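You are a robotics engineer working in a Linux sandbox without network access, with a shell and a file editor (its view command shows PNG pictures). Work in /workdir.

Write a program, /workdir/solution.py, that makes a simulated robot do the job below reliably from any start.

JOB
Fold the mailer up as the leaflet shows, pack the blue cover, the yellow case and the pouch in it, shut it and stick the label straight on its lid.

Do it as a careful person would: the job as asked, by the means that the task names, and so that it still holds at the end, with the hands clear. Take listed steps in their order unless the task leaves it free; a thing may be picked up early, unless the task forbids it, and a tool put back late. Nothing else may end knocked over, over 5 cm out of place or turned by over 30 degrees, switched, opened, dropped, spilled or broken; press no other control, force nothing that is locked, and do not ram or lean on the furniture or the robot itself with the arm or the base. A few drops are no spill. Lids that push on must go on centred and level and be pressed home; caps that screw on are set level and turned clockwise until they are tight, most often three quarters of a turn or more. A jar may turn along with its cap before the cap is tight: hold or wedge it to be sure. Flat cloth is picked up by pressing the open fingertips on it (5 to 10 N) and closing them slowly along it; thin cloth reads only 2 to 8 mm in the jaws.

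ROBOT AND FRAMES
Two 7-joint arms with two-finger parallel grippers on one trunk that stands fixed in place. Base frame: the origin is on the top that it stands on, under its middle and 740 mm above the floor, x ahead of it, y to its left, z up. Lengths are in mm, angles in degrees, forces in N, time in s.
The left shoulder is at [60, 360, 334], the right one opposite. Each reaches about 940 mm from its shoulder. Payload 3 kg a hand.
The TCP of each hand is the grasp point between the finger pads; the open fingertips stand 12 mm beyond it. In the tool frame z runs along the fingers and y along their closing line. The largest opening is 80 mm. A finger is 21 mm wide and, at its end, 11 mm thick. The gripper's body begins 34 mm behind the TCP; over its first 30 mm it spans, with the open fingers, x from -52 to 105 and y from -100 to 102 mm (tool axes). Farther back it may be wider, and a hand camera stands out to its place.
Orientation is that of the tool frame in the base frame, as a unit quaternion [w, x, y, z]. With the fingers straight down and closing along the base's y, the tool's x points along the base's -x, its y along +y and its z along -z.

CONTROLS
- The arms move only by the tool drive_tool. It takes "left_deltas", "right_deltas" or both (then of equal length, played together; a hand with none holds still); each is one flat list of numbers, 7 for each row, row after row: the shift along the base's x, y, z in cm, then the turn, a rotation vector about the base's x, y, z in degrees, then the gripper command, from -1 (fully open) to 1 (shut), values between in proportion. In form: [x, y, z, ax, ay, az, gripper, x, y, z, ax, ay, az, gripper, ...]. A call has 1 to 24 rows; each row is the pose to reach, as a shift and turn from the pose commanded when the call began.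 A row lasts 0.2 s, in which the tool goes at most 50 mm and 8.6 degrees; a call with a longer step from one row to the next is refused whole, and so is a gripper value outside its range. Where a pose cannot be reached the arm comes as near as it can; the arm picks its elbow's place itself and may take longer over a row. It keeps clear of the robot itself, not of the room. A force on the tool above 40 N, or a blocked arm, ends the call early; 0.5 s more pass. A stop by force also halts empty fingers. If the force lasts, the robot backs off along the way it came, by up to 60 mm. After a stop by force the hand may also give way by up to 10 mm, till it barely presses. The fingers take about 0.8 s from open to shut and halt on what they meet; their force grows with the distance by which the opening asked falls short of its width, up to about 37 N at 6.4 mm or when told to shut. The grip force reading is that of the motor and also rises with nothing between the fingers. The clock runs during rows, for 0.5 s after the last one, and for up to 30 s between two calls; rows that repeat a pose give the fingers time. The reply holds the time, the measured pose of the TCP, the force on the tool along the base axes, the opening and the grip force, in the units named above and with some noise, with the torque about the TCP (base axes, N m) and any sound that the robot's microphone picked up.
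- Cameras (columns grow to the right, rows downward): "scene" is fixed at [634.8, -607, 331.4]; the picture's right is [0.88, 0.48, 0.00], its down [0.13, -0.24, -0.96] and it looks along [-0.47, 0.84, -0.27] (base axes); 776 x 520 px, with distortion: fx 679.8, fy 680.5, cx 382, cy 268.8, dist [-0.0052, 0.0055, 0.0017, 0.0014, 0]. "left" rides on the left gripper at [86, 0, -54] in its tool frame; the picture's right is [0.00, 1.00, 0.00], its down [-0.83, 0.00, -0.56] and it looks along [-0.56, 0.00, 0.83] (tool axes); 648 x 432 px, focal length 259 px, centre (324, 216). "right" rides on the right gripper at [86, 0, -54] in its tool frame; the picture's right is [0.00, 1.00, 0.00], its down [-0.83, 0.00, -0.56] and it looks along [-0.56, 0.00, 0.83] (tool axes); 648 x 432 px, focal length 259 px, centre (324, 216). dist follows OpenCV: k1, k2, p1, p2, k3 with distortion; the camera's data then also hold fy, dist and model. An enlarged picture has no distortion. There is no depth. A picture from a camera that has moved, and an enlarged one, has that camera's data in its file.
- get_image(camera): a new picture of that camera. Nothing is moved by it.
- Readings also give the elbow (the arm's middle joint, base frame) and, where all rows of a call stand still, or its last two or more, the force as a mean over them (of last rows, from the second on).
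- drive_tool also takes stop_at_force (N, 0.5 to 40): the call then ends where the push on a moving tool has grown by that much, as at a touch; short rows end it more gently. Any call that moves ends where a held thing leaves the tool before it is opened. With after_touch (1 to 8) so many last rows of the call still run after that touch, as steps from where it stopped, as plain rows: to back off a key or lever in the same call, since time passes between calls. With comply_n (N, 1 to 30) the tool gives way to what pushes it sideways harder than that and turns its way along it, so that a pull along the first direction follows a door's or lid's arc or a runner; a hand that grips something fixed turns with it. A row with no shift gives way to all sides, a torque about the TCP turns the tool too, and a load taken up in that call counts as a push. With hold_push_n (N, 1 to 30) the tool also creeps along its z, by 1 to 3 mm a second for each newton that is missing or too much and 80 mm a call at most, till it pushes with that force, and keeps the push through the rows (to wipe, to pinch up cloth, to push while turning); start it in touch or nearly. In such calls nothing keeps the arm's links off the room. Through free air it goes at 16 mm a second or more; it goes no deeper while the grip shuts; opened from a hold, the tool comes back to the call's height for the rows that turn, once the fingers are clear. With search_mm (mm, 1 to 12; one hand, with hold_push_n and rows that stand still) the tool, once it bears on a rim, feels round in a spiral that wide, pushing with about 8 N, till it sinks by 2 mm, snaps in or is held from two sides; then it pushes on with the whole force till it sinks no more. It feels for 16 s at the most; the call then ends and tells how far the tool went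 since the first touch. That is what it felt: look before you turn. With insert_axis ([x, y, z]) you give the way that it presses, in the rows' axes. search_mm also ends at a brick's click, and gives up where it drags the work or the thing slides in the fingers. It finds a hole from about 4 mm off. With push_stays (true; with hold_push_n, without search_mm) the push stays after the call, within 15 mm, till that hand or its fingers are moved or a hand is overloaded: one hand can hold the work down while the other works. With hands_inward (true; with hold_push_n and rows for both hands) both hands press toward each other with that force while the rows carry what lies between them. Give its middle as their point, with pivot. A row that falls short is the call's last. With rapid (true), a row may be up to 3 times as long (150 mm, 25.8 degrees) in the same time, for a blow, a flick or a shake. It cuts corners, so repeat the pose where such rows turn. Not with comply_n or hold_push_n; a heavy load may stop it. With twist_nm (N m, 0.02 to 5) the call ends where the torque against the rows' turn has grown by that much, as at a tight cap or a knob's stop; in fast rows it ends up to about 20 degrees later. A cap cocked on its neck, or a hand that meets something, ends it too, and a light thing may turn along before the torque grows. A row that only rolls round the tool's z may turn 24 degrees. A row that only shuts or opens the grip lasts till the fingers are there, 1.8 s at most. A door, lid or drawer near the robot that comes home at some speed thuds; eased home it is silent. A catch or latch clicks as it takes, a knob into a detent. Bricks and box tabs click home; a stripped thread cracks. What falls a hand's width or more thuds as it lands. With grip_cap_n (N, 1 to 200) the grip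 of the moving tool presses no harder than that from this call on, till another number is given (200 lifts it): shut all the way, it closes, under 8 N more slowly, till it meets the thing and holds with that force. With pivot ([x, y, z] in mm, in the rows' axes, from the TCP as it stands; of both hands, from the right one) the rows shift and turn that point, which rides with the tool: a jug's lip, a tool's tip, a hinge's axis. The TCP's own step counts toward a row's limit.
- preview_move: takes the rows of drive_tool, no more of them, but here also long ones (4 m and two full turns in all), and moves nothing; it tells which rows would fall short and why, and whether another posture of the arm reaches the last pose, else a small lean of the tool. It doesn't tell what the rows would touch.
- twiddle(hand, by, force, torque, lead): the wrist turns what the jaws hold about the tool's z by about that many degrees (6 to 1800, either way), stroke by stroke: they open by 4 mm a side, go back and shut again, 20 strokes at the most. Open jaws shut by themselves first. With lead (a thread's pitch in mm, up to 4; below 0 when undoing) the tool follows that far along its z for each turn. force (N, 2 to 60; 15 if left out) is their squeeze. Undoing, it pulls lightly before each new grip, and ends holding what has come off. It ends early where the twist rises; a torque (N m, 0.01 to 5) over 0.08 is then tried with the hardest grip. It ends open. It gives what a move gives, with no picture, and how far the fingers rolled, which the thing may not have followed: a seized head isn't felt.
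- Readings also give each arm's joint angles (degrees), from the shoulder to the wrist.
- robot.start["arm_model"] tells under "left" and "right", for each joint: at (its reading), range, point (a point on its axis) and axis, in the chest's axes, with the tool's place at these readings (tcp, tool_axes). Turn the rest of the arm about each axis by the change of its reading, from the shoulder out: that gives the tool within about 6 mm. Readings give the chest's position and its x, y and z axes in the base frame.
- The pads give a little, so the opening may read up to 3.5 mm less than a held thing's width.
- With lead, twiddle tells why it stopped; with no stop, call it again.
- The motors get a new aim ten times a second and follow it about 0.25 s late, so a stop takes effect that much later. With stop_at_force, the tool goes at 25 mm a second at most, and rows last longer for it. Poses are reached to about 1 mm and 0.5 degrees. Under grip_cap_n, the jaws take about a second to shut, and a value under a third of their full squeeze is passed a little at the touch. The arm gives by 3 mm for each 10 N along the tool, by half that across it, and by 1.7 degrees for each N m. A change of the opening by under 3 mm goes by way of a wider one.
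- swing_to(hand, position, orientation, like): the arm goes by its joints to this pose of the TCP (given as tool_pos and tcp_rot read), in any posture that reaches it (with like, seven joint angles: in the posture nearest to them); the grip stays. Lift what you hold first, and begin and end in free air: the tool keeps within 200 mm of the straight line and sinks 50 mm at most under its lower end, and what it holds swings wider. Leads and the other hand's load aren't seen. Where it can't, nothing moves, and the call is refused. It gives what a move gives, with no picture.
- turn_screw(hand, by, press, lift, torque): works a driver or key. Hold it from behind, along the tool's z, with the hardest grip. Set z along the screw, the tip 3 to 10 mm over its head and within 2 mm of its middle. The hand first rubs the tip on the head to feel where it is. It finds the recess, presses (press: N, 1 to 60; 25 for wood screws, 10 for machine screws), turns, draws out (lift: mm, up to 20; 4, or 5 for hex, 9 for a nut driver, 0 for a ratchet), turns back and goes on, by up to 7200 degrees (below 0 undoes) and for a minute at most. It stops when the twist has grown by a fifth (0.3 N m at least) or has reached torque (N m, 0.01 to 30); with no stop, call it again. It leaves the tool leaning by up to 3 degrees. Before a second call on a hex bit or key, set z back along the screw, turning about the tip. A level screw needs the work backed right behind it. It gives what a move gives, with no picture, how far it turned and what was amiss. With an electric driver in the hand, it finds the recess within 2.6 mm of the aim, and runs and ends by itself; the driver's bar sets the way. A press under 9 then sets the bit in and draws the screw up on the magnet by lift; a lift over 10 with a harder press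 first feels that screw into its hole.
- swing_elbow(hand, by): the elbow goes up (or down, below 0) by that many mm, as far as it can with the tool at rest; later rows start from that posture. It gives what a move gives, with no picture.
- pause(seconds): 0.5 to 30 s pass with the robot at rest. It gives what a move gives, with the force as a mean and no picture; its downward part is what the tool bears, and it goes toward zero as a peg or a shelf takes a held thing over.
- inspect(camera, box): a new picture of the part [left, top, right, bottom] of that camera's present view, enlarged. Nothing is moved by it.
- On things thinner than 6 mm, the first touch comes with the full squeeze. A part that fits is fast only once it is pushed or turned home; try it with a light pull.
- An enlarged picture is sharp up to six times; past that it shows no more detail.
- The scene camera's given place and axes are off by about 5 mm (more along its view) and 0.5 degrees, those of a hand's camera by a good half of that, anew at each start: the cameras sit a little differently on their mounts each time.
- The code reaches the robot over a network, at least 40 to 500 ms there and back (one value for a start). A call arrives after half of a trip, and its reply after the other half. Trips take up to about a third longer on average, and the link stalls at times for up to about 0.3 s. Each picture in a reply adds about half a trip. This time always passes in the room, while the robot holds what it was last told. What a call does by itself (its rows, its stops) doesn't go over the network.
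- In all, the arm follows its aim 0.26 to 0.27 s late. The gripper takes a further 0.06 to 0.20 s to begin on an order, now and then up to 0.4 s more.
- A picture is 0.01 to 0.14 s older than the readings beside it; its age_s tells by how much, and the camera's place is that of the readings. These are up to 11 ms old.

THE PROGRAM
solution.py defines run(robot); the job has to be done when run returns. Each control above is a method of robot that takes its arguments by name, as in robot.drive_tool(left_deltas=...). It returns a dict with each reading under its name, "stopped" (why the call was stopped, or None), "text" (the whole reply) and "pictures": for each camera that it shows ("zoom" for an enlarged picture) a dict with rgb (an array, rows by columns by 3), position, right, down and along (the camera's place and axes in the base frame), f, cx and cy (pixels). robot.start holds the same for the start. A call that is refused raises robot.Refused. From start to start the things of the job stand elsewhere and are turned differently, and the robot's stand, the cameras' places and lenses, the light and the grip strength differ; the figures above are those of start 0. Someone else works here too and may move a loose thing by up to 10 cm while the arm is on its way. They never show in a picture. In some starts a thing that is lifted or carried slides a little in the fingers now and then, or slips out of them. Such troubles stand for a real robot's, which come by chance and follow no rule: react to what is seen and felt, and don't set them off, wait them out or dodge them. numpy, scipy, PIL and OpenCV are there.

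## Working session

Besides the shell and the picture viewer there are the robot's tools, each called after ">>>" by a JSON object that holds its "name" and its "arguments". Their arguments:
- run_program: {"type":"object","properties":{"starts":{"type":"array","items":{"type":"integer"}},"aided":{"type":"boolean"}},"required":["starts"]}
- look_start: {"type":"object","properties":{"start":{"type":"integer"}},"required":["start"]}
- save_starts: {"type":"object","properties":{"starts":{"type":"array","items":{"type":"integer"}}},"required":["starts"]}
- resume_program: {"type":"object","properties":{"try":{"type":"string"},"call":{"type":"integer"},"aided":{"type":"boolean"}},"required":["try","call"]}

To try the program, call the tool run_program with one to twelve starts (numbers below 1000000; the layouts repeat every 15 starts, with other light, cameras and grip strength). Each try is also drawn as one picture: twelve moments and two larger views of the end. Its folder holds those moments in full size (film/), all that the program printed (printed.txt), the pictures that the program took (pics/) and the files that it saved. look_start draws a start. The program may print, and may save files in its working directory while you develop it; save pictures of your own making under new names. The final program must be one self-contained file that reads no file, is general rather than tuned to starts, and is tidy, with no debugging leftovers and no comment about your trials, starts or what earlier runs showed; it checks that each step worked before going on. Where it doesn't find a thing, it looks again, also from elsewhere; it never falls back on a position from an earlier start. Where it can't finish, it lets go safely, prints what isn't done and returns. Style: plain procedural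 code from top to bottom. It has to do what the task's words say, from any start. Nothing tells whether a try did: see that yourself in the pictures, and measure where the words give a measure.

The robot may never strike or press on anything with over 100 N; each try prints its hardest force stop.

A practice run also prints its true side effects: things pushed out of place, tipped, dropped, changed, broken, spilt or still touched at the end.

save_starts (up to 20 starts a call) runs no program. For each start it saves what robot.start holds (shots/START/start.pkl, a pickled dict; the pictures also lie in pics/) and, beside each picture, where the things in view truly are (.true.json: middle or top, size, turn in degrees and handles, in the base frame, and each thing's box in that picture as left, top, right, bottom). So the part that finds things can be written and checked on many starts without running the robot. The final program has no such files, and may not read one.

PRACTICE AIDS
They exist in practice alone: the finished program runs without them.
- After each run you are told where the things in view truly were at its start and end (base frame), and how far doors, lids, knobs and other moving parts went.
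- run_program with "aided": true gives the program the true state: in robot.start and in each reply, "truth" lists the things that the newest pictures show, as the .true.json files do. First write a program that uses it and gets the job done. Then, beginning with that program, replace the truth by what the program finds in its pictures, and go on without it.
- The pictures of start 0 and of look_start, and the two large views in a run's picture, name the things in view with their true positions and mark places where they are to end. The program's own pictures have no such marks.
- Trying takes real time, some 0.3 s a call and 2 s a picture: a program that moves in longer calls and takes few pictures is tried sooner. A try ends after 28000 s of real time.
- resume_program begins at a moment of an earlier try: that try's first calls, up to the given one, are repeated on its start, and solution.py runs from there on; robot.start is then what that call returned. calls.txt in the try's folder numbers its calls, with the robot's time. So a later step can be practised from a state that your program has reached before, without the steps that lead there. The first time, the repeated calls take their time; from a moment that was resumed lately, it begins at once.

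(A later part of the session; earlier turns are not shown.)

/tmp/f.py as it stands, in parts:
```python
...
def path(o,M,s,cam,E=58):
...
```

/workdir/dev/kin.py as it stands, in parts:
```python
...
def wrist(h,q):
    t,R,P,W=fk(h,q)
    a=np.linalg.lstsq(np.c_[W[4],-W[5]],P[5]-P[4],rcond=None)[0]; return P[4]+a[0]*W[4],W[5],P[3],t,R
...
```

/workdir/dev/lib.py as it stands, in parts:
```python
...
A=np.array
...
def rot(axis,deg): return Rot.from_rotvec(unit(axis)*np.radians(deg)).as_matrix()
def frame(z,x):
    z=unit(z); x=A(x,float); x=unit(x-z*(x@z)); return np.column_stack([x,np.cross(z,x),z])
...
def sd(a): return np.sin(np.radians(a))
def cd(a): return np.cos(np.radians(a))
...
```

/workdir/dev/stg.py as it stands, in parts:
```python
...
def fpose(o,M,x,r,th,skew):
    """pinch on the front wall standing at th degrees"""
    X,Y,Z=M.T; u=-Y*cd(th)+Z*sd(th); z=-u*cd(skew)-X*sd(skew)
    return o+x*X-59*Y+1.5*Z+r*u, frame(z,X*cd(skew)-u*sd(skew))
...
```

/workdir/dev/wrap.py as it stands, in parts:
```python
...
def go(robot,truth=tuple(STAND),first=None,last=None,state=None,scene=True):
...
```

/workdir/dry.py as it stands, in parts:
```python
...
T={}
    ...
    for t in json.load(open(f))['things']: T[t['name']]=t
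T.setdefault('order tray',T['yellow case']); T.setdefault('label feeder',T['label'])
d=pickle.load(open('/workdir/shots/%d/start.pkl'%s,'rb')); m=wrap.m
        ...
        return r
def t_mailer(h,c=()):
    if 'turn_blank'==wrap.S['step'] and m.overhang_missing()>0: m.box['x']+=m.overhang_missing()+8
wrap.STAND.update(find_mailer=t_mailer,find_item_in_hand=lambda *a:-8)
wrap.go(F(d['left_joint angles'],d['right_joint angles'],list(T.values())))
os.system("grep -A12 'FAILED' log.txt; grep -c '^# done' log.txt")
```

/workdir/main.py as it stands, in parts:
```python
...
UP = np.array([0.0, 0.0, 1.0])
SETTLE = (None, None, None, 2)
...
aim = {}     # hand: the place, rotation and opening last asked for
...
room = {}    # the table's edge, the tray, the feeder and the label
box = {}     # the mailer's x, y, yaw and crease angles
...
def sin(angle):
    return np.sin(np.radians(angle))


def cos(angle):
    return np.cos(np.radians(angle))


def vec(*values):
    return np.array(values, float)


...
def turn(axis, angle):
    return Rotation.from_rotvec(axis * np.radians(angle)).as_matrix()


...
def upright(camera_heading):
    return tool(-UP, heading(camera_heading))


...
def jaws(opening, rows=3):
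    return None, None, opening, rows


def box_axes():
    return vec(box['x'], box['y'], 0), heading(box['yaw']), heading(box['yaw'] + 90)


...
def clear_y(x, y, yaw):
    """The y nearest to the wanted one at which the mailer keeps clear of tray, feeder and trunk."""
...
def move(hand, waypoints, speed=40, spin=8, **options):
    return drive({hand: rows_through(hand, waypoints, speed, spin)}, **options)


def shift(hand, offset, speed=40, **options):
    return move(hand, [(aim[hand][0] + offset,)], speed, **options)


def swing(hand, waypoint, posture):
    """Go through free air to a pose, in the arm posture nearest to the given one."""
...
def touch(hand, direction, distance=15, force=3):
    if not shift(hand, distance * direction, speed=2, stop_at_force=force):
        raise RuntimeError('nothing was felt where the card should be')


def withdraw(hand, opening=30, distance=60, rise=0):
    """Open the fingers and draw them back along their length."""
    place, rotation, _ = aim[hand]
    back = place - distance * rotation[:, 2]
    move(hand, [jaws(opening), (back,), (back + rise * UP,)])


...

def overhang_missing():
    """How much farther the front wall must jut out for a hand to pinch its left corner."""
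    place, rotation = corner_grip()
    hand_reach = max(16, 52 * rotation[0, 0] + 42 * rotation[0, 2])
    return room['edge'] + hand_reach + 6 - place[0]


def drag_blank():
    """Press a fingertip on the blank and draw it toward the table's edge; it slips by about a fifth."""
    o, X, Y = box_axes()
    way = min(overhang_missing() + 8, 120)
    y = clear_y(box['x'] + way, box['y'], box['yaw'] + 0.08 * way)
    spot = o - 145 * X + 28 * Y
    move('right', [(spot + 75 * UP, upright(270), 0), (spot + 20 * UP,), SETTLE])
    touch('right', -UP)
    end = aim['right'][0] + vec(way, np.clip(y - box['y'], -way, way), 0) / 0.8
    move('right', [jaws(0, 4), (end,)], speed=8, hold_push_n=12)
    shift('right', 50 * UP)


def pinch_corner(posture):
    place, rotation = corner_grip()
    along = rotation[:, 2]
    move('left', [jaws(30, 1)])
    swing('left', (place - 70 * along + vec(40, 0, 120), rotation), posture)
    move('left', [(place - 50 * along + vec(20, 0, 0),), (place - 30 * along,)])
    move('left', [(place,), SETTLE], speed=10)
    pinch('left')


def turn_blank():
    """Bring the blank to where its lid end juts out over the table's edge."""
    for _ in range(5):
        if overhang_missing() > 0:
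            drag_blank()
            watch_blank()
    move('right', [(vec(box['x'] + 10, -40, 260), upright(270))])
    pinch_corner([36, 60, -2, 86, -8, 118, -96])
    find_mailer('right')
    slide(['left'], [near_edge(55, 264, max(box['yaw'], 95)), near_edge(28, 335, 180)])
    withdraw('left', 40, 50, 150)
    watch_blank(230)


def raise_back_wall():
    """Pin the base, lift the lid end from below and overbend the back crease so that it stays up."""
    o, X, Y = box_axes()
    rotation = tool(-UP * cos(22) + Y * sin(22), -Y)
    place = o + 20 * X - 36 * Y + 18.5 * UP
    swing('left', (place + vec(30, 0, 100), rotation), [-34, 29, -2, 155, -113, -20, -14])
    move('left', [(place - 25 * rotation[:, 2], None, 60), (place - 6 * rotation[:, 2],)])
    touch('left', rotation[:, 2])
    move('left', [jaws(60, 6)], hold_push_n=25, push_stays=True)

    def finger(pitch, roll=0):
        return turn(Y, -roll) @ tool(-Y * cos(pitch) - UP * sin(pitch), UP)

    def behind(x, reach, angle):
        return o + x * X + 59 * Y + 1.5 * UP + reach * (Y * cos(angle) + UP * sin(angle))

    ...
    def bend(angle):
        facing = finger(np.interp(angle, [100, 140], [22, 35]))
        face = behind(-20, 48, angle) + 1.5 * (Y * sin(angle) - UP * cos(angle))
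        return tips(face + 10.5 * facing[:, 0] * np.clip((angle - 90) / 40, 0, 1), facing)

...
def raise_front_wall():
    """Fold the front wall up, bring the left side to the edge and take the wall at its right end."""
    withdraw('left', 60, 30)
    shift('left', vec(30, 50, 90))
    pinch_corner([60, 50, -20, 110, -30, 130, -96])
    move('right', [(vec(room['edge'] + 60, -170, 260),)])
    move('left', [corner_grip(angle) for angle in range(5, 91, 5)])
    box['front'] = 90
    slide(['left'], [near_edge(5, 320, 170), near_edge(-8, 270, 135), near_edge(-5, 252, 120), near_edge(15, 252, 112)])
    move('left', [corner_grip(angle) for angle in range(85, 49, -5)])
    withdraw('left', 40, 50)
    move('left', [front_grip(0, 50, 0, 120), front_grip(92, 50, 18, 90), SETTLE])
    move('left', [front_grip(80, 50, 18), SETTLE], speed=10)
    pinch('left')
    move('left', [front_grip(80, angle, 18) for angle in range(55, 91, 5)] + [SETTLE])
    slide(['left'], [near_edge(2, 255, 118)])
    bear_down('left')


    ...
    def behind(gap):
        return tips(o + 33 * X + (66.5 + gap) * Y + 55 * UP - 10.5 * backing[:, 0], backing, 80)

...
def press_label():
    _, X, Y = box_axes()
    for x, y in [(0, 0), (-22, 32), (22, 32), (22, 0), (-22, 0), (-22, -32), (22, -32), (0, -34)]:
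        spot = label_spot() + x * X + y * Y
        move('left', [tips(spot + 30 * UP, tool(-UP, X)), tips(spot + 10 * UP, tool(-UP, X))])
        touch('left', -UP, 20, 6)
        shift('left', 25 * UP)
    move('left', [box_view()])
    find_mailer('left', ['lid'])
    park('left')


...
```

```bash
cd /workdir; python3 - <<'E'
s=open('main.py').read()
a=s.index("    way = min(overhang_missing() + 8, 120)"); b=s.index("    shift('right', 50 * UP)")
s=s[:a]+'''    way = min(overhang_missing() + 8, 80)
    swivel = np.clip(92 - box['yaw'], 0, 0.25 * way)
    y = clear_y(box['x'] + way, box['y'], box['yaw'] + swivel)
    grip = 28 * Y - 145 * X
    move('right', [(o + grip + 75 * UP, upright(270), 0), (o + grip + 20 * UP,), SETTLE])
    touch('right', -UP)
    stroke = vec(way, np.clip(y - box['y'], -way, way), 0) + turn(UP, swivel) @ grip - grip
    move('right', [jaws(0, 4), (aim['right'][0] + stroke / 0.85, upright(270 + 1.3 * swivel))], speed=8, hold_push_n=12)
'''+s[b:]
open('main.py','w').write(s)
s=open('dry.py').read()
s=s.replace("T.setdefault('order tray',T['yellow case']); T.setdefault('label feeder',T['label'])","T.setdefault('order tray',{**T['yellow case'],'name':'order tray'}); T.setdefault('label feeder',{**T['label'],'name':'label feeder'})")
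s=s.replace("m.box['x']+=m.overhang_missing()+8","w=min(80,m.overhang_missing()+8); m.box['x']+=w; m.box['yaw']+=np.clip(92-m.box['yaw'],0,.2*w)")
open('dry.py','w').write(s)
E
python3 dry.py 11; python3 dry.py 4
```

```text
18
raise_back_wall:466 IK BAD err25 margin0
raise_back_wall:467 IKl BAD err3 margin0 q[-30, 29, -6, 155, -114, -23, -13]
raise_front_wall:504 IKl BAD err52 margin0 q[-21, 16, -15, 143, -146, -33, 24]
pinch_corner:440 IKl BAD err48 margin0 q[-25, 15, -10, 143, -147, -33, 26]
to_right_side:646 IKl BAD err0 margin2 q[-17, -37, 12, 169, 33, 52, -113]
roll_wall:611 IKl  err0 margin4 q[57, -42, -46, 163, -36, 54, 10]
press_label:847 IKl  err0 margin3 q[3, -2, 38, 170, 7, 11, -152]
press_label:848 IKl  err0 margin4 q[-4, 5, 35, 169, -22, 8, -131]
press_label:849 IKl  err0 margin4 q[-7, -5, 50, 170, 16, 13, -157]
18
pinch_corner:441 IK BAD err74 margin6
pinch_corner:442 IKl BAD err70 margin0 q[49, 91, -21, 34, 0, 143, -111]
pinch_corner:443 IKl BAD err30 margin0 q[45, 92, -12, 35, -7, 142, -108]
raise_back_wall:466 IK BAD err43 margin0
raise_back_wall:467 IKl BAD err16 margin0 q[-23, 32, -7, 145, -121, -27, 3]
raise_front_wall:503 IKl  err0 margin3 q[-19, 30, -11, 145, -123, -30, 5]
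raise_front_wall:504 IKl BAD err65 margin0 q[-25, 20, -6, 134, -148, -33, 33]
pinch_corner:440 IKl BAD err60 margin0 q[-29, 20, -2, 134, -150, -33, 35]
```

```bash
cd /workdir; cat > /tmp/k.py <<'E'
import sys; sys.path.insert(0,'dev')
from lib import *; import kin
M=rot(Z,180); X,Y,_=M.T
for lean in (22,26):
  R=frame(-Z*cd(lean)+sd(lean)*Y,-Y)
  for x in (302,325,350):
    for up in (0,70):
        p=A([x,371,18.5])+up*Z
        out=[]
        for q0 in ([-34,29,-2,155,-113,-20,-14],[-60,35,20,155,-90,-10,-40],[-75,45,40,150,-80,-10,-50],[10,30,-30,155,90,20,170-360]):
            q,e,mm=kin.ik('left',p,R,q0,center=0.03)
            out.append('%s e%.0f m%.0f w%s'%(q.round().astype(int).tolist(),e,mm,kin.wrist('left',q)[0].round().astype(int).tolist()))
        print(lean,x,up,*out[:3],sep=' | ')
E
python3 /tmp/k.py
```

```text
22 | 302 | 0 | [-34, 30, -3, 155, -114, -21, -13] e0 m12 w[282, 528, 178] | [-89, 34, 42, 168, -74, 8, -65] e0 m6 w[222, 483, 196] | [-91, 35, 43, 168, -75, 10, -64] e0 m6 w[223, 485, 196]
22 | 302 | 70 | [-14, 17, -19, 155, -129, -31, 9] e0 m2 w[315, 529, 248] | [-132, 47, 81, 174, -65, 35, -72] e17 m0 w[222, 482, 271] | [-132, 47, 81, 174, -65, 35, -71] e16 m0 w[222, 482, 271]
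22 | 325 | 0 | [-28, 31, -5, 150, -117, -24, -6] e0 m9 w[316, 530, 178] | [-89, 37, 45, 166, -70, 11, -66] e0 m8 w[245, 482, 197] | [-90, 38, 46, 165, -72, 12, -64] e0 m9 w[246, 484, 196]
22 | 325 | 70 | [-12, 19, -18, 151, -130, -33, 12] e0 m0 w[344, 528, 248] | [-125, 44, 80, 172, -60, 31, -72] e0 m2 w[241, 474, 270] | [-125, 44, 80, 172, -61, 32, -71] e0 m2 w[242, 475, 270]
22 | 350 | 0 | [-22, 32, -7, 145, -119, -27, 1] e0 m6 w[351, 530, 177] | [-87, 39, 47, 163, -65, 13, -67] e0 m11 w[269, 481, 197] | [-89, 40, 48, 162, -68, 14, -65] e0 m12 w[270, 483, 197]
22 | 350 | 70 | [-12, 21, -15, 146, -132, -33, 18] e8 m0 w[377, 526, 249] | [-118, 42, 79, 168, -56, 29, -72] e0 m6 w[266, 474, 270] | [-118, 43, 79, 168, -57, 30, -71] e0 m6 w[267, 475, 270]
26 | 302 | 0 | [-37, 32, -2, 153, -118, -24, -11] e0 m9 w[285, 539, 167] | [-96, 38, 45, 168, -67, 12, -74] e0 m6 w[217, 484, 194] | [-97, 39, 45, 168, -69, 12, -73] e0 m6 w[218, 485, 193]
26 | 302 | 70 | [-24, 19, -11, 154, -130, -33, 7] e2 m0 w[313, 540, 236] | [-133, 47, 79, 174, -60, 34, -77] e12 m0 w[219, 484, 267] | [-133, 48, 79, 174, -61, 35, -77] e11 m0 w[219, 484, 266]
26 | 325 | 0 | [-32, 33, -3, 148, -120, -26, -5] e0 m7 w[317, 541, 166] | [-94, 40, 47, 166, -64, 13, -74] e0 m8 w[240, 484, 194] | [-95, 41, 48, 165, -66, 14, -73] e0 m9 w[241, 485, 193]
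26 | 325 | 70 | [-24, 21, -8, 149, -132, -33, 13] e8 m0 w[344, 539, 237] | [-125, 45, 78, 172, -55, 31, -77] e0 m2 w[239, 479, 266] | [-125, 46, 78, 172, -56, 32, -77] e0 m2 w[239, 480, 266]
26 | 350 | 0 | [-27, 35, -4, 143, -121, -29, 1] e0 m4 w[351, 541, 166] | [-92, 42, 49, 163, -60, 15, -74] e0 m11 w[265, 483, 194] | [-93, 43, 50, 162, -62, 16, -73] e0 m12 w[266, 485, 193]
26 | 350 | 70 | [-24, 23, -5, 145, -134, -33, 18] e15 m0 w[378, 537, 238] | [-118, 44, 77, 168, -51, 30, -77] e0 m6 w[264, 479, 266] | [-118, 45, 77, 168, -53, 31, -76] e0 m6 w[264, 481, 265]
```

```bash
cd /workdir; cat > /tmp/k.py <<'E'
import sys; sys.path.insert(0,'dev')
from stg import *; import kin
for (x,y,yaw) in [(305,212,92),(325,212,80),(290,211,100),(285,225,104),(262,264,92)]:
    o=A([x,y,0.]); M=rot(Z,yaw)
    for skew in (45,30):
        p,R=fpose(o,M,-95,55,0,-skew); z=R[:,2]; out=[]
        for pp in (p,p-35*z,p-35*z+100*Z,p-70*z+A([40,0,120])):
            q,e,mm=kin.ik('left',pp,R,[36,60,-2,86,-8,118,-96],center=0.02,it=150); out.append('%s e%.0f'%(q.round().astype(int).tolist(),e))
        print(x,y,yaw,skew,p.round(),*out,sep=' | ')
E
python3 /tmp/k.py
```

```text
305 | 212 | 92 | 45 | [422. 121.   1.] | [37, 76, 1, 63, -8, 130, -95] e0 | [39, 89, -3, 38, -7, 142, -98] e0 | [38, 69, 0, 61, -8, 140, -96] e0 | [42, 92, -23, 17, -1, 161, -115] e35
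305 | 212 | 92 | 30 | [422. 121.   1.] | [30, 77, 2, 62, 3, 131, -86] e0 | [29, 91, 4, 34, 2, 145, -84] e0 | [29, 70, 3, 60, 3, 141, -85] e0 | [28, 90, 5, 17, 0, 163, -84] e39
325 | 212 | 80 | 45 | [421.  99.   1.] | [43, 77, 0, 61, -15, 130, -100] e0 | [48, 92, -8, 33, -11, 143, -108] e0 | [45, 70, -1, 59, -16, 139, -104] e0 | [51, 94, -36, 17, -2, 157, -129] e33
325 | 212 | 80 | 30 | [421.  99.   1.] | [37, 80, 1, 56, -4, 134, -92] e0 | [39, 99, -5, 17, -1, 152, -95] e19 | [37, 73, 1, 52, -4, 144, -93] e0 | [40, 90, -14, 17, 0, 162, -105] e50
290 | 211 | 100 | 45 | [419. 137.   2.] | [32, 74, 1, 67, -3, 128, -91] e0 | [33, 84, 0, 48, -3, 138, -92] e0 | [33, 67, 1, 65, -3, 138, -91] e0 | [35, 91, -11, 17, 0, 162, -102] e27
290 | 211 | 100 | 30 | [419. 137.   2.] | [25, 74, 2, 69, 8, 127, -83] e0 | [25, 83, 4, 51, 7, 136, -81] e0 | [24, 66, 3, 67, 8, 137, -81] e0 | [21, 91, 17, 17, 1, 162, -71] e26
285 | 225 | 104 | 45 | [419. 160.   2.] | [29, 72, 1, 72, -2, 126, -90] e0 | [30, 80, 1, 56, -2, 134, -91] e0 | [29, 64, 1, 70, -2, 136, -91] e0 | [31, 91, -8, 17, -1, 162, -99] e16
285 | 225 | 104 | 30 | [419. 160.   2.] | [23, 71, 2, 74, 9, 124, -83] e0 | [22, 79, 3, 59, 8, 132, -82] e0 | [22, 63, 2, 73, 9, 134, -81] e0 | [17, 91, 19, 17, 1, 161, -69] e13
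262 | 264 | 92 | 45 | [379. 173.   1.] | [34, 65, 1, 87, -9, 118, -93] e0 | [35, 70, 1, 76, -9, 124, -94] e0 | [35, 56, 1, 87, -9, 127, -95] e0 | [36, 67, -2, 62, -12, 140, -101] e0
262 | 264 | 92 | 30 | [379. 173.   1.] | [28, 66, 1, 86, 1, 118, -88] e0 | [28, 71, 1, 74, 1, 125, -88] e0 | [28, 57, 1, 85, 1, 128, -88] e0 | [27, 69, 1, 58, -1, 143, -90] e0
```

```bash
cd /workdir; python3 - <<'E'
s=open('main.py').read()
def rep(a,b,n=1):
    global s
    assert s.count(a)>=1,a
    s=s.replace(a,b)
rep('''    along = rotation[:, 2]
    move('left', [jaws(30, 1)])
    swing('left', (place - 70 * along + vec(40, 0, 120), rotation), posture)
    move('left', [(place - 50 * along + vec(20, 0, 0),), (place - 30 * along,)])
''','''    before = place - 34 * box_axes()[2] + vec(4, 0, 0)
    move('left', [jaws(30, 1)])
    swing('left', (before + 120 * UP, rotation), posture)
    move('left', [(before,), SETTLE])
''')
rep("vec(box['x'] + 10, -40, 260)","vec(box['x'] - 10, -70, 260)")
rep('''    place = o + 20 * X - 36 * Y + 18.5 * UP
    swing('left', (place + vec(30, 0, 100), rotation), [-34, 29, -2, 155, -113, -20, -14])
    move('left', [(place - 25 * rotation[:, 2], None, 60), (place - 6 * rotation[:, 2],)])
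''','''    pin = np.clip(box['x'] - 320, 20, 50)
    place = o + pin * X - 36 * Y + 18.5 * UP
    swing('left', (place + 75 * UP - 15 * Y, turn(X, -12) @ rotation), [-24, 20, -10, 153, -120, -22, -5])
    move('left', [(place - 25 * rotation[:, 2], rotation, 60), (place - 6 * rotation[:, 2],)])
''')
rep("face = behind(-20, 48, angle)","face = behind(pin - 38, 48, angle)")
rep('''    withdraw('left', 60, 30)
    shift('left', vec(30, 50, 90))
''','''    _, X, Y = box_axes()
    place, rotation, _ = aim['left']
    move('left', [(place - 25 * rotation[:, 2],), (place + 75 * UP - 40 * Y, turn(X, -12) @ rotation)])
''')
open('main.py','w').write(s)
E
python3 dry.py 11; python3 dry.py 4
cat > solution.py <<'E'
import sys; sys.path.insert(0,'/workdir/dev')
import wrap
def run(robot): wrap.go(robot)
E
```

```text
18
raise_back_wall:467 IK  err0 margin5
raise_back_wall:468 IKl BAD err0 margin1 q[-20, 29, -16, 157, -107, -27, -19]
to_right_side:648 IKl BAD err0 margin2 q[-16, -37, 12, 169, 32, 52, -113]
roll_wall:613 IKl  err0 margin4 q[57, -42, -46, 163, -36, 54, 10]
press_label:849 IKl  err0 margin3 q[3, -2, 38, 170, 7, 11, -152]
press_label:850 IKl  err0 margin4 q[-4, 5, 35, 169, -22, 8, -131]
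press_label:851 IKl  err0 margin4 q[-7, -5, 50, 170, 16, 13, -157]
18
pinch_corner:442 IKl BAD err64 margin0 q[47, 93, -24, 30, -1, 144, -115]
pinch_corner:443 IKl BAD err63 margin0 q[43, 99, -10, 18, -10, 150, -109]
pinch_corner:444 IKl BAD err18 margin0 q[41, 99, -2, 18, -17, 150, -107]
slide:363 IKl BAD err150 margin0 q[-8, 99, -2, 6, 38, 167, -54]
slide:363 IKl BAD err291 margin0 q[-28, 99, 4, 6, 81, 168, -5]
turn_blank:457 IKl BAD err290 margin0 q[-28, 99, 10, 6, 87, 170, 8]
raise_back_wall:467 IK  err0 margin3
raise_back_wall:468 IKl BAD err0 margin1 q[-18, 30, -16, 153, -110, -28, -13]
```

```bash
cd /workdir; python3 - <<'E'
s=open('main.py').read()
def rep(a,b,n=1):
    global s
    assert s.count(a)>=1,a
    s=s.replace(a,b)
a=s.index("def overhang_missing():"); b=s.index("def drag_blank():")
s=s[:a]+'''def overhang_missing(x, yaw):
    """How much farther the front wall must jut out for a hand to pinch its left corner."""
    corner = x - 95 * cos(yaw) + 114 * sin(yaw)
    hand_reach = max(16, 52 * cos(yaw - 45) + 42 * cos(yaw + 45))
    return room['edge'] + hand_reach + 4 - corner


'''+s[b:]
rep('''    way = min(overhang_missing() + 8, 80)
    swivel = np.clip(92 - box['yaw'], 0, 0.25 * way)
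''','''    for way in range(8, 81, 2):
        swivel = np.clip(96 - box['yaw'], 0, 0.25 * way)
        if overhang_missing(box['x'] + way, box['yaw'] + swivel) < -5:
            break
''')
rep("if overhang_missing() > 0:","if overhang_missing(box['x'], box['yaw']) > 0:")
open('main.py','w').write(s)
s=open('dry.py').read()
a=s.index("def t_mailer"); b=s.index("wrap.STAND")
s=s[:a]+'''def t_mailer(h,c=()):
    b=m.box
    if 'turn_blank'==wrap.S['step']:
        while m.overhang_missing(b['x'],b['yaw'])>-4: b['x']+=2; b['yaw']+=np.clip(96-b['yaw'],0,.45)
'''+s[b:]
open('dry.py','w').write(s)
E
python3 dry.py 4; wc main.py
```

```text
18
pinch_corner:444 IKl BAD err81 margin0 q[47, 99, -24, 19, -1, 149, -114]
pinch_corner:445 IKl BAD err116 margin0 q[45, 99, 0, 6, -27, 163, -116]
pinch_corner:446 IKl BAD err116 margin0 q[46, 99, 5, 6, -32, 163, -117]
slide:363 IKl BAD err150 margin0 q[-8, 99, -1, 6, 38, 167, -54]
slide:363 IKl BAD err291 margin0 q[-28, 99, 4, 6, 81, 168, -5]
turn_blank:459 IKl BAD err290 margin0 q[-28, 99, 10, 6, 87, 170, 8]
raise_back_wall:469 IK  err0 margin3
raise_back_wall:470 IKl BAD err0 margin1 q[-18, 30, -16, 153, -110, -28, -13]
  875  4478 33877 main.py
```

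>>> {"name": "run_program", "arguments": {"starts": [11,4], "aided": true}}

```text
start 11: the program ran to its end; ended at 240 s after 116 calls; force stops 1, the hardest at 46 N; side effects: order box left inner is still touched; picture: runs/060_start11/film.png
truly, at the start (base frame, mm): mailer middle [254.0, 264.0, 2.0], turned 91.0 degrees; blue cover middle [135.0, -120.0, 14.0], turned 88.0 degrees; mailer inside top [250.0, 263.0, 3.0], turned 91.0 degrees; yellow case middle [212.0, -122.0, 14.0], turned 88.0 degrees; pouch middle [285.0, -124.0, 14.0], turned 88.0 degrees; label middle [233.0, 601.0, 75.0], turned 101.0 degrees; mailer right front ear middle [341.0, 397.0, 2.0], turned to -0.0 degrees (shut 90.0, open 0.0); mailer right inner wall middle [250.0, 473.0, 2.0], turned to 0.0 degrees (shut 90.0, open 0.0); mailer right wall top middle [251.0, 438.0, 2.0], turned to 0.0 degrees (shut 90.0, open 0.0); mailer right outer wall middle [251.0, 403.0, 2.0], turned to -0.0 degrees (shut 90.0, open 0.0); mailer front wall middle [345.0, 265.0, 2.0], turned to -0.0 degrees (shut 90.0, open 0.0); label feeder middle [196.0, 594.0, 38.0], turned 101.0 degrees; mailer left front ear middle [346.0, 134.0, 2.0], turned to -0.0 degrees (shut 90.0, open 0.0); mailer right back ear middle [162.0, 393.0, 2.0], turned to 0.0 degrees (shut 90.0, open 0.0)
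truly, at the end (base frame, mm): mailer middle [297.0, 241.0, 2.0], turned 100.0 degrees; blue cover middle [135.0, -120.0, 14.0], turned 88.0 degrees; mailer inside top [293.0, 241.0, 3.0], turned 100.0 degrees; yellow case middle [212.0, -122.0, 14.0], turned 88.0 degrees; pouch middle [285.0, -124.0, 14.0], turned 88.0 degrees; label middle [233.0, 601.0, 75.0], turned 101.0 degrees; mailer left front ear middle [370.0, 154.0, 41.0], turned to 104.6 degrees (shut 90.0, open 0.0); mailer left inner wall middle [315.0, 140.0, 70.0], turned to 73.6 degrees (shut 90.0, open 0.0); mailer left wall top middle [320.0, 109.0, 62.0], turned to 33.7 degrees (shut 90.0, open 0.0); mailer front wall middle [374.0, 255.0, 27.0], turned to 53.3 degrees (shut 90.0, open 0.0); mailer left outer wall middle [318.0, 121.0, 30.0], turned to 64.9 degrees (shut 90.0, open 0.0); mailer left back ear middle [276.0, 127.0, 37.0], turned to 81.6 degrees (shut 90.0, open 0.0); mailer back wall middle [232.0, 230.0, 33.0], turned to 76.3 degrees (shut 90.0, open 0.0); mailer left lid wing middle [220.0, 106.0, 115.0], turned to 1.3 degrees (shut 90.0, open 0.0); mailer lid middle [199.0, 224.0, 114.0], turned to -13.3 degrees (shut 90.0, open 0.0); mailer right front ear middle [350.0, 384.0, 26.0], turned to 0.1 degrees (shut 90.0, open 0.0)
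truly, parts that move: mailer right front ear turns from 90 (shut) to 0 (open) degrees: -0 at the start, -0 to 0.1 on the way, 0.1 at the end; mailer right inner wall turns from 90 (shut) to 0 (open) degrees: 0 at the start, 0 to 0 on the way, -0 at the end; mailer right wall top turns from 90 (shut) to 0 (open) degrees: 0 at the start, 0 to 0 on the way, 0 at the end; mailer right outer wall turns from 90 (shut) to 0 (open) degrees: -0 at the start, -0.1 to 1 on the way, 0 at the end; mailer front wall turns from 90 (shut) to 0 (open) degrees: -0 at the start, -0.2 to 89.9 on the way, 53.3 at the end; mailer left front ear turns from 90 (shut) to 0 (open) degrees: -0 at the start, -0 to 146.8 on the way, 104.6 at the end; mailer right back ear turns from 90 (shut) to 0 (open) degrees: 0 at the start, -8.6 to 0.1 on the way, -0.9 at the end; mailer back wall turns from 90 (shut) to 0 (open) degrees: -0 at the start, -0 to 139 on the way, 76.3 at the end

start 4: the program ran to its end; ended at 583 s after 279 calls; force stops 1, the hardest at 48 N; side effects: order box lid is still touched; order box flap is still touched; picture: runs/060_start4/film.png
truly, at the start (base frame, mm): mailer middle [219.0, 200.0, 2.0], turned 59.0 degrees; blue cover middle [314.0, -185.0, 14.0], turned -93.0 degrees; mailer inside top [216.0, 202.0, 3.0], turned 59.0 degrees; yellow case middle [237.0, -181.0, 14.0], turned -93.0 degrees; pouch middle [164.0, -178.0, 14.0], turned -93.0 degrees; label middle [248.0, 559.0, 75.0], turned 105.0 degrees; mailer front wall middle [297.0, 153.0, 2.0], turned to 0.0 degrees (shut 90.0, open 0.0); mailer right inner wall middle [328.0, 379.0, 2.0], turned to 0.0 degrees (shut 90.0, open 0.0); mailer right wall top middle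 [310.0, 349.0, 2.0], turned to 0.0 degrees (shut 90.0, open 0.0); mailer left front ear middle [228.0, 41.0, 2.0], turned to -0.0 degrees (shut 90.0, open 0.0); mailer right front ear middle [364.0, 266.0, 2.0], turned to -0.0 degrees (shut 90.0, open 0.0); mailer right outer wall middle [292.0, 319.0, 2.0], turned to -0.0 degrees (shut 90.0, open 0.0); label feeder middle [211.0, 549.0, 38.0], turned 105.0 degrees; order tray middle [242.0, -182.0, 6.0], turned -93.0 degrees; mailer right back ear middle [211.0, 358.0, 2.0], turned to 0.0 degrees (shut 90.0, open 0.0); mailer left outer wall middle [147.0, 80.0, 2.0], turned to -0.0 degrees (shut 90.0, open 0.0)
truly, at the end (base frame, mm): mailer middle [355.0, 82.0, 2.0], turned -2.0 degrees; blue cover middle [356.0, 76.0, 11.0], turned 177.0 degrees; mailer inside top [355.0, 86.0, 3.0], turned -2.0 degrees; yellow case middle [355.0, 78.0, 27.0], turned 179.0 degrees; pouch middle [356.0, 78.0, 43.0], turned 179.0 degrees; mailer tuck flap middle [356.0, 98.0, 161.0], turned to 113.9 degrees (shut 90.0, open 0.0); mailer lid middle [357.0, 131.0, 121.0], turned to 11.0 degrees (shut 90.0, open 0.0); mailer back wall middle [357.0, 141.0, 33.0], turned to 89.5 degrees (shut 90.0, open 0.0); mailer left lid wing middle [259.0, 112.0, 117.0], turned to 90.7 degrees (shut 90.0, open 0.0); mailer right back ear middle [463.0, 111.0, 32.0], turned to 86.6 degrees (shut 90.0, open 0.0); mailer right lid wing middle [452.0, 105.0, 117.0], turned to 92.2 degrees (shut 90.0, open 0.0); mailer left wall top middle [250.0, 86.0, 65.0], turned to 77.6 degrees (shut 90.0, open 0.0); mailer right inner wall middle [469.0, 78.0, 63.0], turned to 69.9 degrees (shut 90.0, open 0.0); mailer front wall middle [353.0, 20.0, 33.0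], turned to 84.4 degrees (shut 90.0, open 0.0); mailer left inner wall middle [254.0, 86.0, 35.0], turned to 101.6 degrees (shut 90.0, open 0.0); mailer left back ear middle [251.0, 119.0, 32.0], turned to 89.5 degrees (shut 90.0, open 0.0)
truly, parts that move: mailer front wall turns from 90 (shut) to 0 (open) degrees: 0 at the start, -0.6 to 91 on the way, 84.4 at the end; mailer right inner wall turns from 90 (shut) to 0 (open) degrees: 0 at the start, 0 to 105.1 on the way, 69.9 at the end; mailer right wall top turns from 90 (shut) to 0 (open) degrees: 0 at the start, 0 to 92 on the way, 49.2 at the end; mailer left front ear turns from 90 (shut) to 0 (open) degrees: -0 at the start, -0 to 147 on the way, 89.5 at the end; mailer right front ear turns from 90 (shut) to 0 (open) degrees: -0 at the start, -0 to 148.8 on the way, 89.5 at the end; mailer right outer wall turns from 90 (shut) to 0 (open) degrees: -0 at the start, -0 to 90.4 on the way, 51.2 at the end; mailer right back ear turns from 90 (shut) to 0 (open) degrees: 0 at the start, -11.7 to 138.7 on the way, 86.6 at the end; mailer left outer wall turns from 90 (shut) to 0 (open) degrees: -0 at the start, -16.3 to 90.4 on the way, 89.7 at the end
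```

```bash
cd /workdir; cat > b.sh <<'E'
#!/bin/bash
# b.sh try : brief log (notes and anomalies)
for d in /workdir/runs/$1*; do echo "== $(basename $d)"; grep -E '^#|!' $d/log.txt | grep -v "${X:-^#   seen}" | cut -c1-${C:-200}; done
E
chmod +x b.sh; ./b.sh 060
```

```text
== 060_start11
# done survey from 0 t20 M254,264,91 
# done turn_blank from 18 t52 M321,335,180 
# done raise_back_wall from 39 t95 M320,336,-180 b77 l-13 
# done raise_front_wall from 54 t138 M347,255,118 f89 b72 l-13 
# done left_side from 73 t229 M309,244,95 f89 b77 lr37 ll70 
[115 t240] take_front:377 |R 388,175,85 F1,2,9 w30.0 !STOP stopped in row 4 (right hand): the force on the tool passed its limit at 46 N (the readings are from after the stop); the commanded pose is n
# FAILED to_right_side from 110 RuntimeError('stopped in row 4 (right hand): the force on the tool passed its limit at 46 N (the readings are from after the stop); the commanded pose is now the measur
== 060_start4
# done survey from 0 t22 M219,200,59 
# REFUSED swing_to pinch_corner:443 it found no way there; nothing moved
# done turn_blank from 18 t74 M369,333,180 
# done raise_back_wall from 46 t118 M370,335,-178 b78 l-14 
# done raise_front_wall from 61 t164 M395,254,118 f89 b73 l-14 
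[111 t248] roll_wall:611 |l F1,3,3 |R 374,142,30 F-2,-9,28 w9.6 !heard click, click   M360,245,96 f89 b83 lfe90 lbe90 lw90 lr80 ll100
# done left_side from 79 t251 M358,245,95 f89 b83 lr79 
# done to_right_side from 114 t272 M352,140,55 f84 b83 l-15 lfe89 lbe89 lw89 lr79 ll100 
# done right_side from 122 t358 M312,160,58 f83 b85 l-14 lfe89 lbe89 lw89 lr79 ll100 rr70 
# done right_wing from 158 t388 M357,140,49 f84 b84 lfe89 lbe89 lw89 lr78 ll100 rwg89 rr52 rl62 
# done left_wing from 172 t437 M382,250,111 f84 b84 lfe89 lwg91 ll101 rfe86 rbe81 rw48 rr52 rl62 
# done to_packing_place from 194 t456 M354,125,-4 f83 l-15 lwg90 lr77 rfe86 rbe81 rwg87 rw48 rr52 rl62 
# done pack_blue from 202 t480 M355,124,-3 f83 l-16 lwg90 lr77 rfe87 rbe80 rwg87 rr51 rl62  blu(0,-6,11 y-2 t0)
# done pack_yellow from 220 t503 M355,123,-3 f83 l-16 lwg90 lr77 rfe87 rbe80 rwg87 rr51 rl62  blu(0,-6,11 y-2 t0) yel(0,-5,27 y0 t0)
# done pack_pouch from 238 t526 M355,123,-3 f83 l-16 lwg90 lr77 rfe87 rbe80 rwg87 rr51 rl62  blu(0,-6,11 y-2 t0) yel(0,-5,27 y0 t0) pou(0,-4,43 y0 t0)
# done crease_tuck from 256 t567 M355,108,-2 f83 b88 t61 lfe89 lbe89 lwg90 lw89 lr77 ll101 rwg89 rl68  blu(1,-6,11 y-2 t0) yel(0,-4,27 y0 t0) pou(1,-3,43 y0 t0)
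[277 t583] shut_lid:787 |R 341,102,142 F1,2,4 w56.0 !STOP stopped in row 21 (right hand): the force on the tool passed its limit at 48 N (the readings are from after the stop); the commanded pose is n
# FAILED shut_lid from 272 RuntimeError('stopped in row 21 (right hand): the force on the tool passed its limit at 48 N (the readings are from after the stop); the commanded pose is now the measured o
```

```bash
cd /workdir; for d in runs/060*; do echo $d; ls -l --time-style=full-iso $d/state_*.pkl $d/log.txt $d/film.png | awk '{print substr($7,1,8),$9}' | sort | sed 's/runs.*\///' | tr '\n' ' '; echo; done; nproc; uptime
```

```text
runs/060_start11
00:00:00 film.png 12:01:33 state_survey.pkl 12:01:58 state_turn_blank.pkl 12:02:51 state_raise_back_wall.pkl 12:03:44 state_raise_front_wall.pkl 12:05:02 state_left_side.pkl 12:08:00 state_to_right_side.pkl 12:08:10 log.txt 
runs/060_start4
00:00:00 film.png 12:01:44 state_survey.pkl 12:03:05 state_turn_blank.pkl 12:06:48 state_raise_back_wall.pkl 12:09:44 state_raise_front_wall.pkl 12:12:54 state_left_side.pkl 12:19:22 state_to_right_side.pkl 12:20:43 state_right_side.pkl 12:28:25 state_right_wing.pkl 12:30:44 state_left_wing.pkl 12:33:28 state_to_packing_place.pkl 12:34:35 state_pack_blue.pkl 12:35:57 state_pack_yellow.pkl 12:37:18 state_pack_pouch.pkl 12:38:42 state_crease_tuck.pkl 12:40:48 state_shut_lid.pkl 12:41:27 log.txt 
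2
 12:43:50 up  4:52,  0 users,  load average: 0.01, 0.01, 0.00
```

```bash
cd /workdir
grep -E "roll_wall|slide|fold_ear" runs/060_start11/log.txt | sed -n '4,60p' | cut -c1-190; echo; grep -E "roll_wall|slide" runs/060_start4/log.txt | sed -n '6,60p' | sed -E 's/ lfe89 lbe89 lw89 lr[0-9]+ ll[0-9]+//' | cut -c1-190
```

```text
[64 t122] slide:363 |L 426,185,57 F0,-0,2 w2.8   M335,251,112 tilt1 f88 b73 l-13
[71 t136] slide:363 |L 362,352,50 F-2,-0,1 w2.1   M346,255,118 tilt1 f88 b71 l-13
[74 t141] fold_ears:559 swing |l F-0,-1,7 |R 435,86,150 F-1,0,0 w0.0 q43,28,-10,121,86,71,34   M348,256,118 f89
[77 t143] fold_ear:548 |l F-1,-0,8 |R 538,142,95 F-1,0,0 w40.2   M348,256,118 f89 b72
[78 t145] fold_ear:549 |l F-1,-0,8 |R 524,168,48 F0,1,-0 w40.2   M348,256,118 f89 b72
[79 t149] fold_ear:550 |l F-1,1,9 |R 443,192,49 F-1,-1,1 w40.1   M347,256,118 f89 lfe127
[80 t155] fold_ear:551 |l F-0,0,8 |R 444,191,49 F0,-1,0 w14.2   M348,256,118 f89 lfe146
[81 t162] fold_ear:552 pause |l F-0,0,8   M348,256,118 f89 lfe146
[82 t165] fold_ear:553 |l F0,1,7 |R 486,113,95 F-0,-0,-0 w40.6   M348,256,118 f89 b72 lfe87
[83 t167] fold_ear:548 |l F0,1,8 |R 333,32,89 F0,-0,1 w40.6   M348,256,118 f89 b72
[84 t169] fold_ear:549 |l F-1,0,8 |R 322,59,46 F0,0,-0 w40.6   M348,256,118 f89
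[85 t172] fold_ear:550 |l F-3,2,8 |R 348,137,48 F2,-6,-1 w40.6   M344,257,116 f89 b88 lfe87 lbe112
[86 t174] fold_ear:551 |l F-1,5,8 |R 346,136,48 F1,-7,-1 w12.9 (left tool)   M347,259,118 tilt1 f89 b85 lfe87 lbe138 lwg-5
[87 t175] fold_ear:551 |R 346,138,48 F1,-3,-0 w16.2   M346,260,117 tilt1 f89 b86 lfe87 lbe130 lwg-2
[88 t182] fold_ear:552 pause |l F0,5,1 |r F0,-5,-1   M347,260,117 tilt1 f89 b87 lfe87 lbe141 lwg-2
[89 t185] fold_ear:553 |R 388,61,95 F-0,1,1 w39.8   M346,259,118 f89 lfe87 lbe80
[90 t186] fold_ears:563 |R 439,87,151 F-0,0,-0 w39.8   M346,259,118 f89 b77 lbe80
[93 t191] roll_wall:593 swing |R 488,3,102 F-0,-1,-1 w39.8 q-35,61,66,125,-35,33,-160   M347,259,118 f89 b77
[94 t193] roll_wall:594 |R 488,2,-30 F0,-0,1 w49.6   M347,259,118 tilt1 f89 b77
[95 t195] roll_wall:595 |R 475,26,-27 F0,-2,-0 w49.6   M346,259,118 f89 b77 lfe87 lw3 lr2
[96 t200] roll_wall:596 |l F-1,4,0 |R 406,158,81 F-0,-3,-0 w49.2   M347,259,118 tilt1 f89 lfe90 lbe91 lw90 lr27 ll12
[97 t201] roll_wall:597 |R 397,176,73 F2,-2,3 w49.3   M346,259,118 f89 b76 lfe90 lbe97 lw90 lr61 ll14
[98 t204] roll_wall:598 |R 393,183,42 F-0,-1,4 w42.1   M346,259,118 f89 b76 lfe89 lbe93 lw90 lr48 ll90
[99 t206] roll_wall:599 |R 396,176,43 F0,3,1 w27.2   M346,258,117 f89 b77 lfe89 lbe89 lw89 lr42 ll110
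[100 t209] slide:363 |L 362,327,47 F-2,0,6 w2.1 |R 323,148,42 F1,2,3 w25.9   M308,244,95 f89 b78 lfe89 lbe89 lw89 lr43 ll111
[101 t212] roll_wall:606 |l F-2,-0,6 |R 323,148,35 F0,-1,11 w25.9   M309,244,95 f89 b79 lfe89 lbe89 lw89 lr47 ll110
[102 t215] roll_wall:608 |l F-1,-0,5 |R 324,142,34 F-0,-0,15 w11.9   M309,244,95 f89 b80 lfe89 lbe90 lw90 lr53 ll121
[103 t217] roll_wall:611 |l F-1,0,5 |R 324,141,33 F-2,-5,25 w10.4 (left tool)   M309,244,95 f89 b81 lfe89 lbe90 lw90 lr59 ll118
[104 t218] roll_wall:611 |R 324,140,34 F-2,-11,20 w12.9 (left tool)   M308,245,95 f89 b81 lfe90 lbe90 lw90 lr58 ll118
[105 t221] roll_wall:611 |R 324,142,31 F-3,-7,25 w10.0   M309,245,95 f89 b82 lfe90 lbe90 lw90 lr68 ll109
[106 t224] roll_wall:611 |R 324,142,30 F-3,-7,28 w10.0   M309,245,95 f89 b82 lfe90 lbe90 lw90 lr68 ll109
[107 t227] roll_wall:611 |R 324,142,30 F-3,-8,28 w10.0   M309,245,95 f89 b82 lfe90 lbe90 lw90 lr68 ll109
[108 t229] roll_wall:615 |R 330,87,210 F0,0,0 w30.0   M309,244,95 f89 b77 lr37 ll70

[98 t213] roll_wall:593 swing |l F0,2,6 |R 538,-2,101 F-0,0,-0 w40.3 q-32,61,64,116,-29,38,-166   M399,254,119 tilt1 f90 b76 lr4 ll7
[99 t215] roll_wall:594 |l F2,2,5 |R 539,-4,-28 F-0,0,0 w50.3   M399,254,119 tilt1 f90 b76 lw-3 lr4 ll7
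[100 t216] roll_wall:595 |l F1,3,5 |R 527,21,-26 F2,-6,1 w49.4   M398,255,119 tilt1 f90 b76 lw-16 lr16 ll22
[101 t222] roll_wall:596 |l F0,2,5 |R 456,152,80 F1,-0,2 w50.2   M397,255,118 tilt1 f90 lfe88 lbe84 lw75 lr40 ll28
[102 t223] roll_wall:597 |l F1,2,5 |R 446,170,70 F0,-0,3 w50.5   M397,255,118 tilt1 f90 lfe89 lbe91 lw88 lr54 ll27
[103 t226] roll_wall:598 |l F0,2,4 |R 443,178,45 F-1,-1,9 w41.0   M396,255,118 tilt2 f91 b75 lfe90 lbe92 lw90 lr40 ll97
[104 t228] roll_wall:599 |l F0,-0,4 |R 446,172,42 F-2,2,3 w30.0   M397,254,118 tilt1 f90 b75
[105 t231] slide:363 |L 410,331,49 F1,-0,5 w2.5 |R 372,150,43 F0,3,6 w29.2   M359,244,96 f89 b76
[106 t233] roll_wall:606 |l F1,-0,5 |R 372,148,42 F-2,-4,14 w27.3   M359,244,96 f89 b77
[107 t236] roll_wall:608 |l F1,0,4 |R 373,143,39 F2,3,11 w15.6   M359,244,96 f89 b79
[108 t239] roll_wall:611 |l F2,0,4 |R 373,142,34 F-2,-6,26 w11.6   M359,245,96 f89 b81 lfe90 lbe90 lw90 lr52 ll122
[109 t242] roll_wall:611 |l F1,1,4 |R 374,141,32 F-2,-8,27 w9.7   M359,245,96 f89 b82 lfe90 lbe90 lw90 lr62 ll116
[110 t245] roll_wall:611 |l F1,2,3 |R 374,141,30 F-2,-8,27 w9.7   M360,245,96 f89 b83 lfe89 lbe89 lw90 lr79 ll100
[111 t248] roll_wall:611 |l F1,3,3 |R 374,142,30 F-2,-9,28 w9.6 !heard click, click   M360,245,96 f89 b83 lfe90 lbe90 lw90 lr80 ll100
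[112 t251] roll_wall:615 |l F0,2,5 |R 377,91,207 F-0,1,0 w29.7   M358,245,95 f89 b83 lr79
[121 t271] slide:363 |R 360,38,50 F0,-1,1 w2.9   M353,140,55 f83 b83 l-15
[142 t320] roll_wall:593 swing |L 548,358,102 F0,0,-2 w39.7 q17,28,-26,120,39,68,-70   M352,138,55 tilt1 f84 b86 l-14
[143 t322] roll_wall:594 |L 550,360,-28 F-0,1,1 w49.7   M352,138,55 tilt1 f84 b86
[144 t323] roll_wall:595 |L 534,338,-26 F1,1,0 w49.8   M351,138,55 tilt1 f84 b86 rw3
[145 t329] roll_wall:596 |L 448,214,79 F2,3,0 w49.8   M351,138,55 tilt1 f84 rfe90 rbe90 rw90 rr28 rl13
[146 t330] roll_wall:597 |L 436,196,71 F0,1,2 w49.8   M351,138,56 f84 rfe90 rbe90 rw90 rr68 rl9
[147 t333] roll_wall:598 |L 431,190,42 F0,1,2 w42.4   M351,138,55 f84 rfe89 rbe89 rw90 rr91 rl45
[148 t335] roll_wall:599 |L 437,198,40 F-1,-2,1 w25.9   M352,138,55 f84 rfe89 rbe89 rw89 rr92 rl65
[149 t337] slide:363 |L 395,224,40 F-1,-0,-1 w25.2 |R 326,59,49 F1,2,-1 w2.3   M313,160,58 f84 rfe89 rbe89 rw89 rr91 rl66
[150 t340] roll_wall:606 |L 395,224,32 F-2,1,11 w24.7   M313,160,58 f84 rfe89 rbe89 rw89 rr91 rl70
[151 t343] roll_wall:608 |L 398,228,32 F-5,-6,16 w16.5   M313,161,58 f84 rfe89 rbe89 rw89 rr76 rl93
[152 t346] roll_wall:611 |L 398,228,32 F-7,-4,27 w15.5   M313,161,58 f84 rfe89 rbe89 rw89 rr75 rl95
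[153 t349] roll_wall:611 |L 399,229,32 F-6,-3,27 w12.9 |r F2,3,0   M313,161,58 f83 rfe89 rbe89 rw89 rr71 rl103
[154 t352] roll_wall:611 |L 399,229,32 F-4,-3,28 w12.5 |r F3,3,-0   M313,161,58 f83 rfe89 rbe89 rw89 rr70 rl104
[155 t355] roll_wall:611 |L 399,229,32 F-3,-1,28 w12.0 |r F3,3,0   M313,161,58 f83 rfe89 rbe89 rw89 rr70 rl105
[156 t358] roll_wall:615 |L 425,272,213 F-0,0,0 w30.0   M312,160,58 f83 b85 l-14 rr70
[159 t361] slide:363 |R 354,40,49 F-1,1,5 w2.3   M358,141,48 f83 b85 rr70
[180 t410] slide:363 |L 430,301,50 F-1,0,1 w2.6   M382,249,112 tilt1 f83 b84 lfe89 lw89 lr78 ll101 rfe86 rbe82 rw49 rr52 rl62
[197 t448] slide:363 |L 418,140,49 F0,-0,6 w2.6   M356,174,36 f84 b84 lfe89 lr77 ll101 rfe86 rbe81 rw48 rr52 rl62
[198 t452] slide:363 |L 380,58,49 F0,3,4 w2.6   M354,125,-4 f83 b84 lfe89 lr77 ll101 rfe86 rbe81 rw48 rr52 rl62
```

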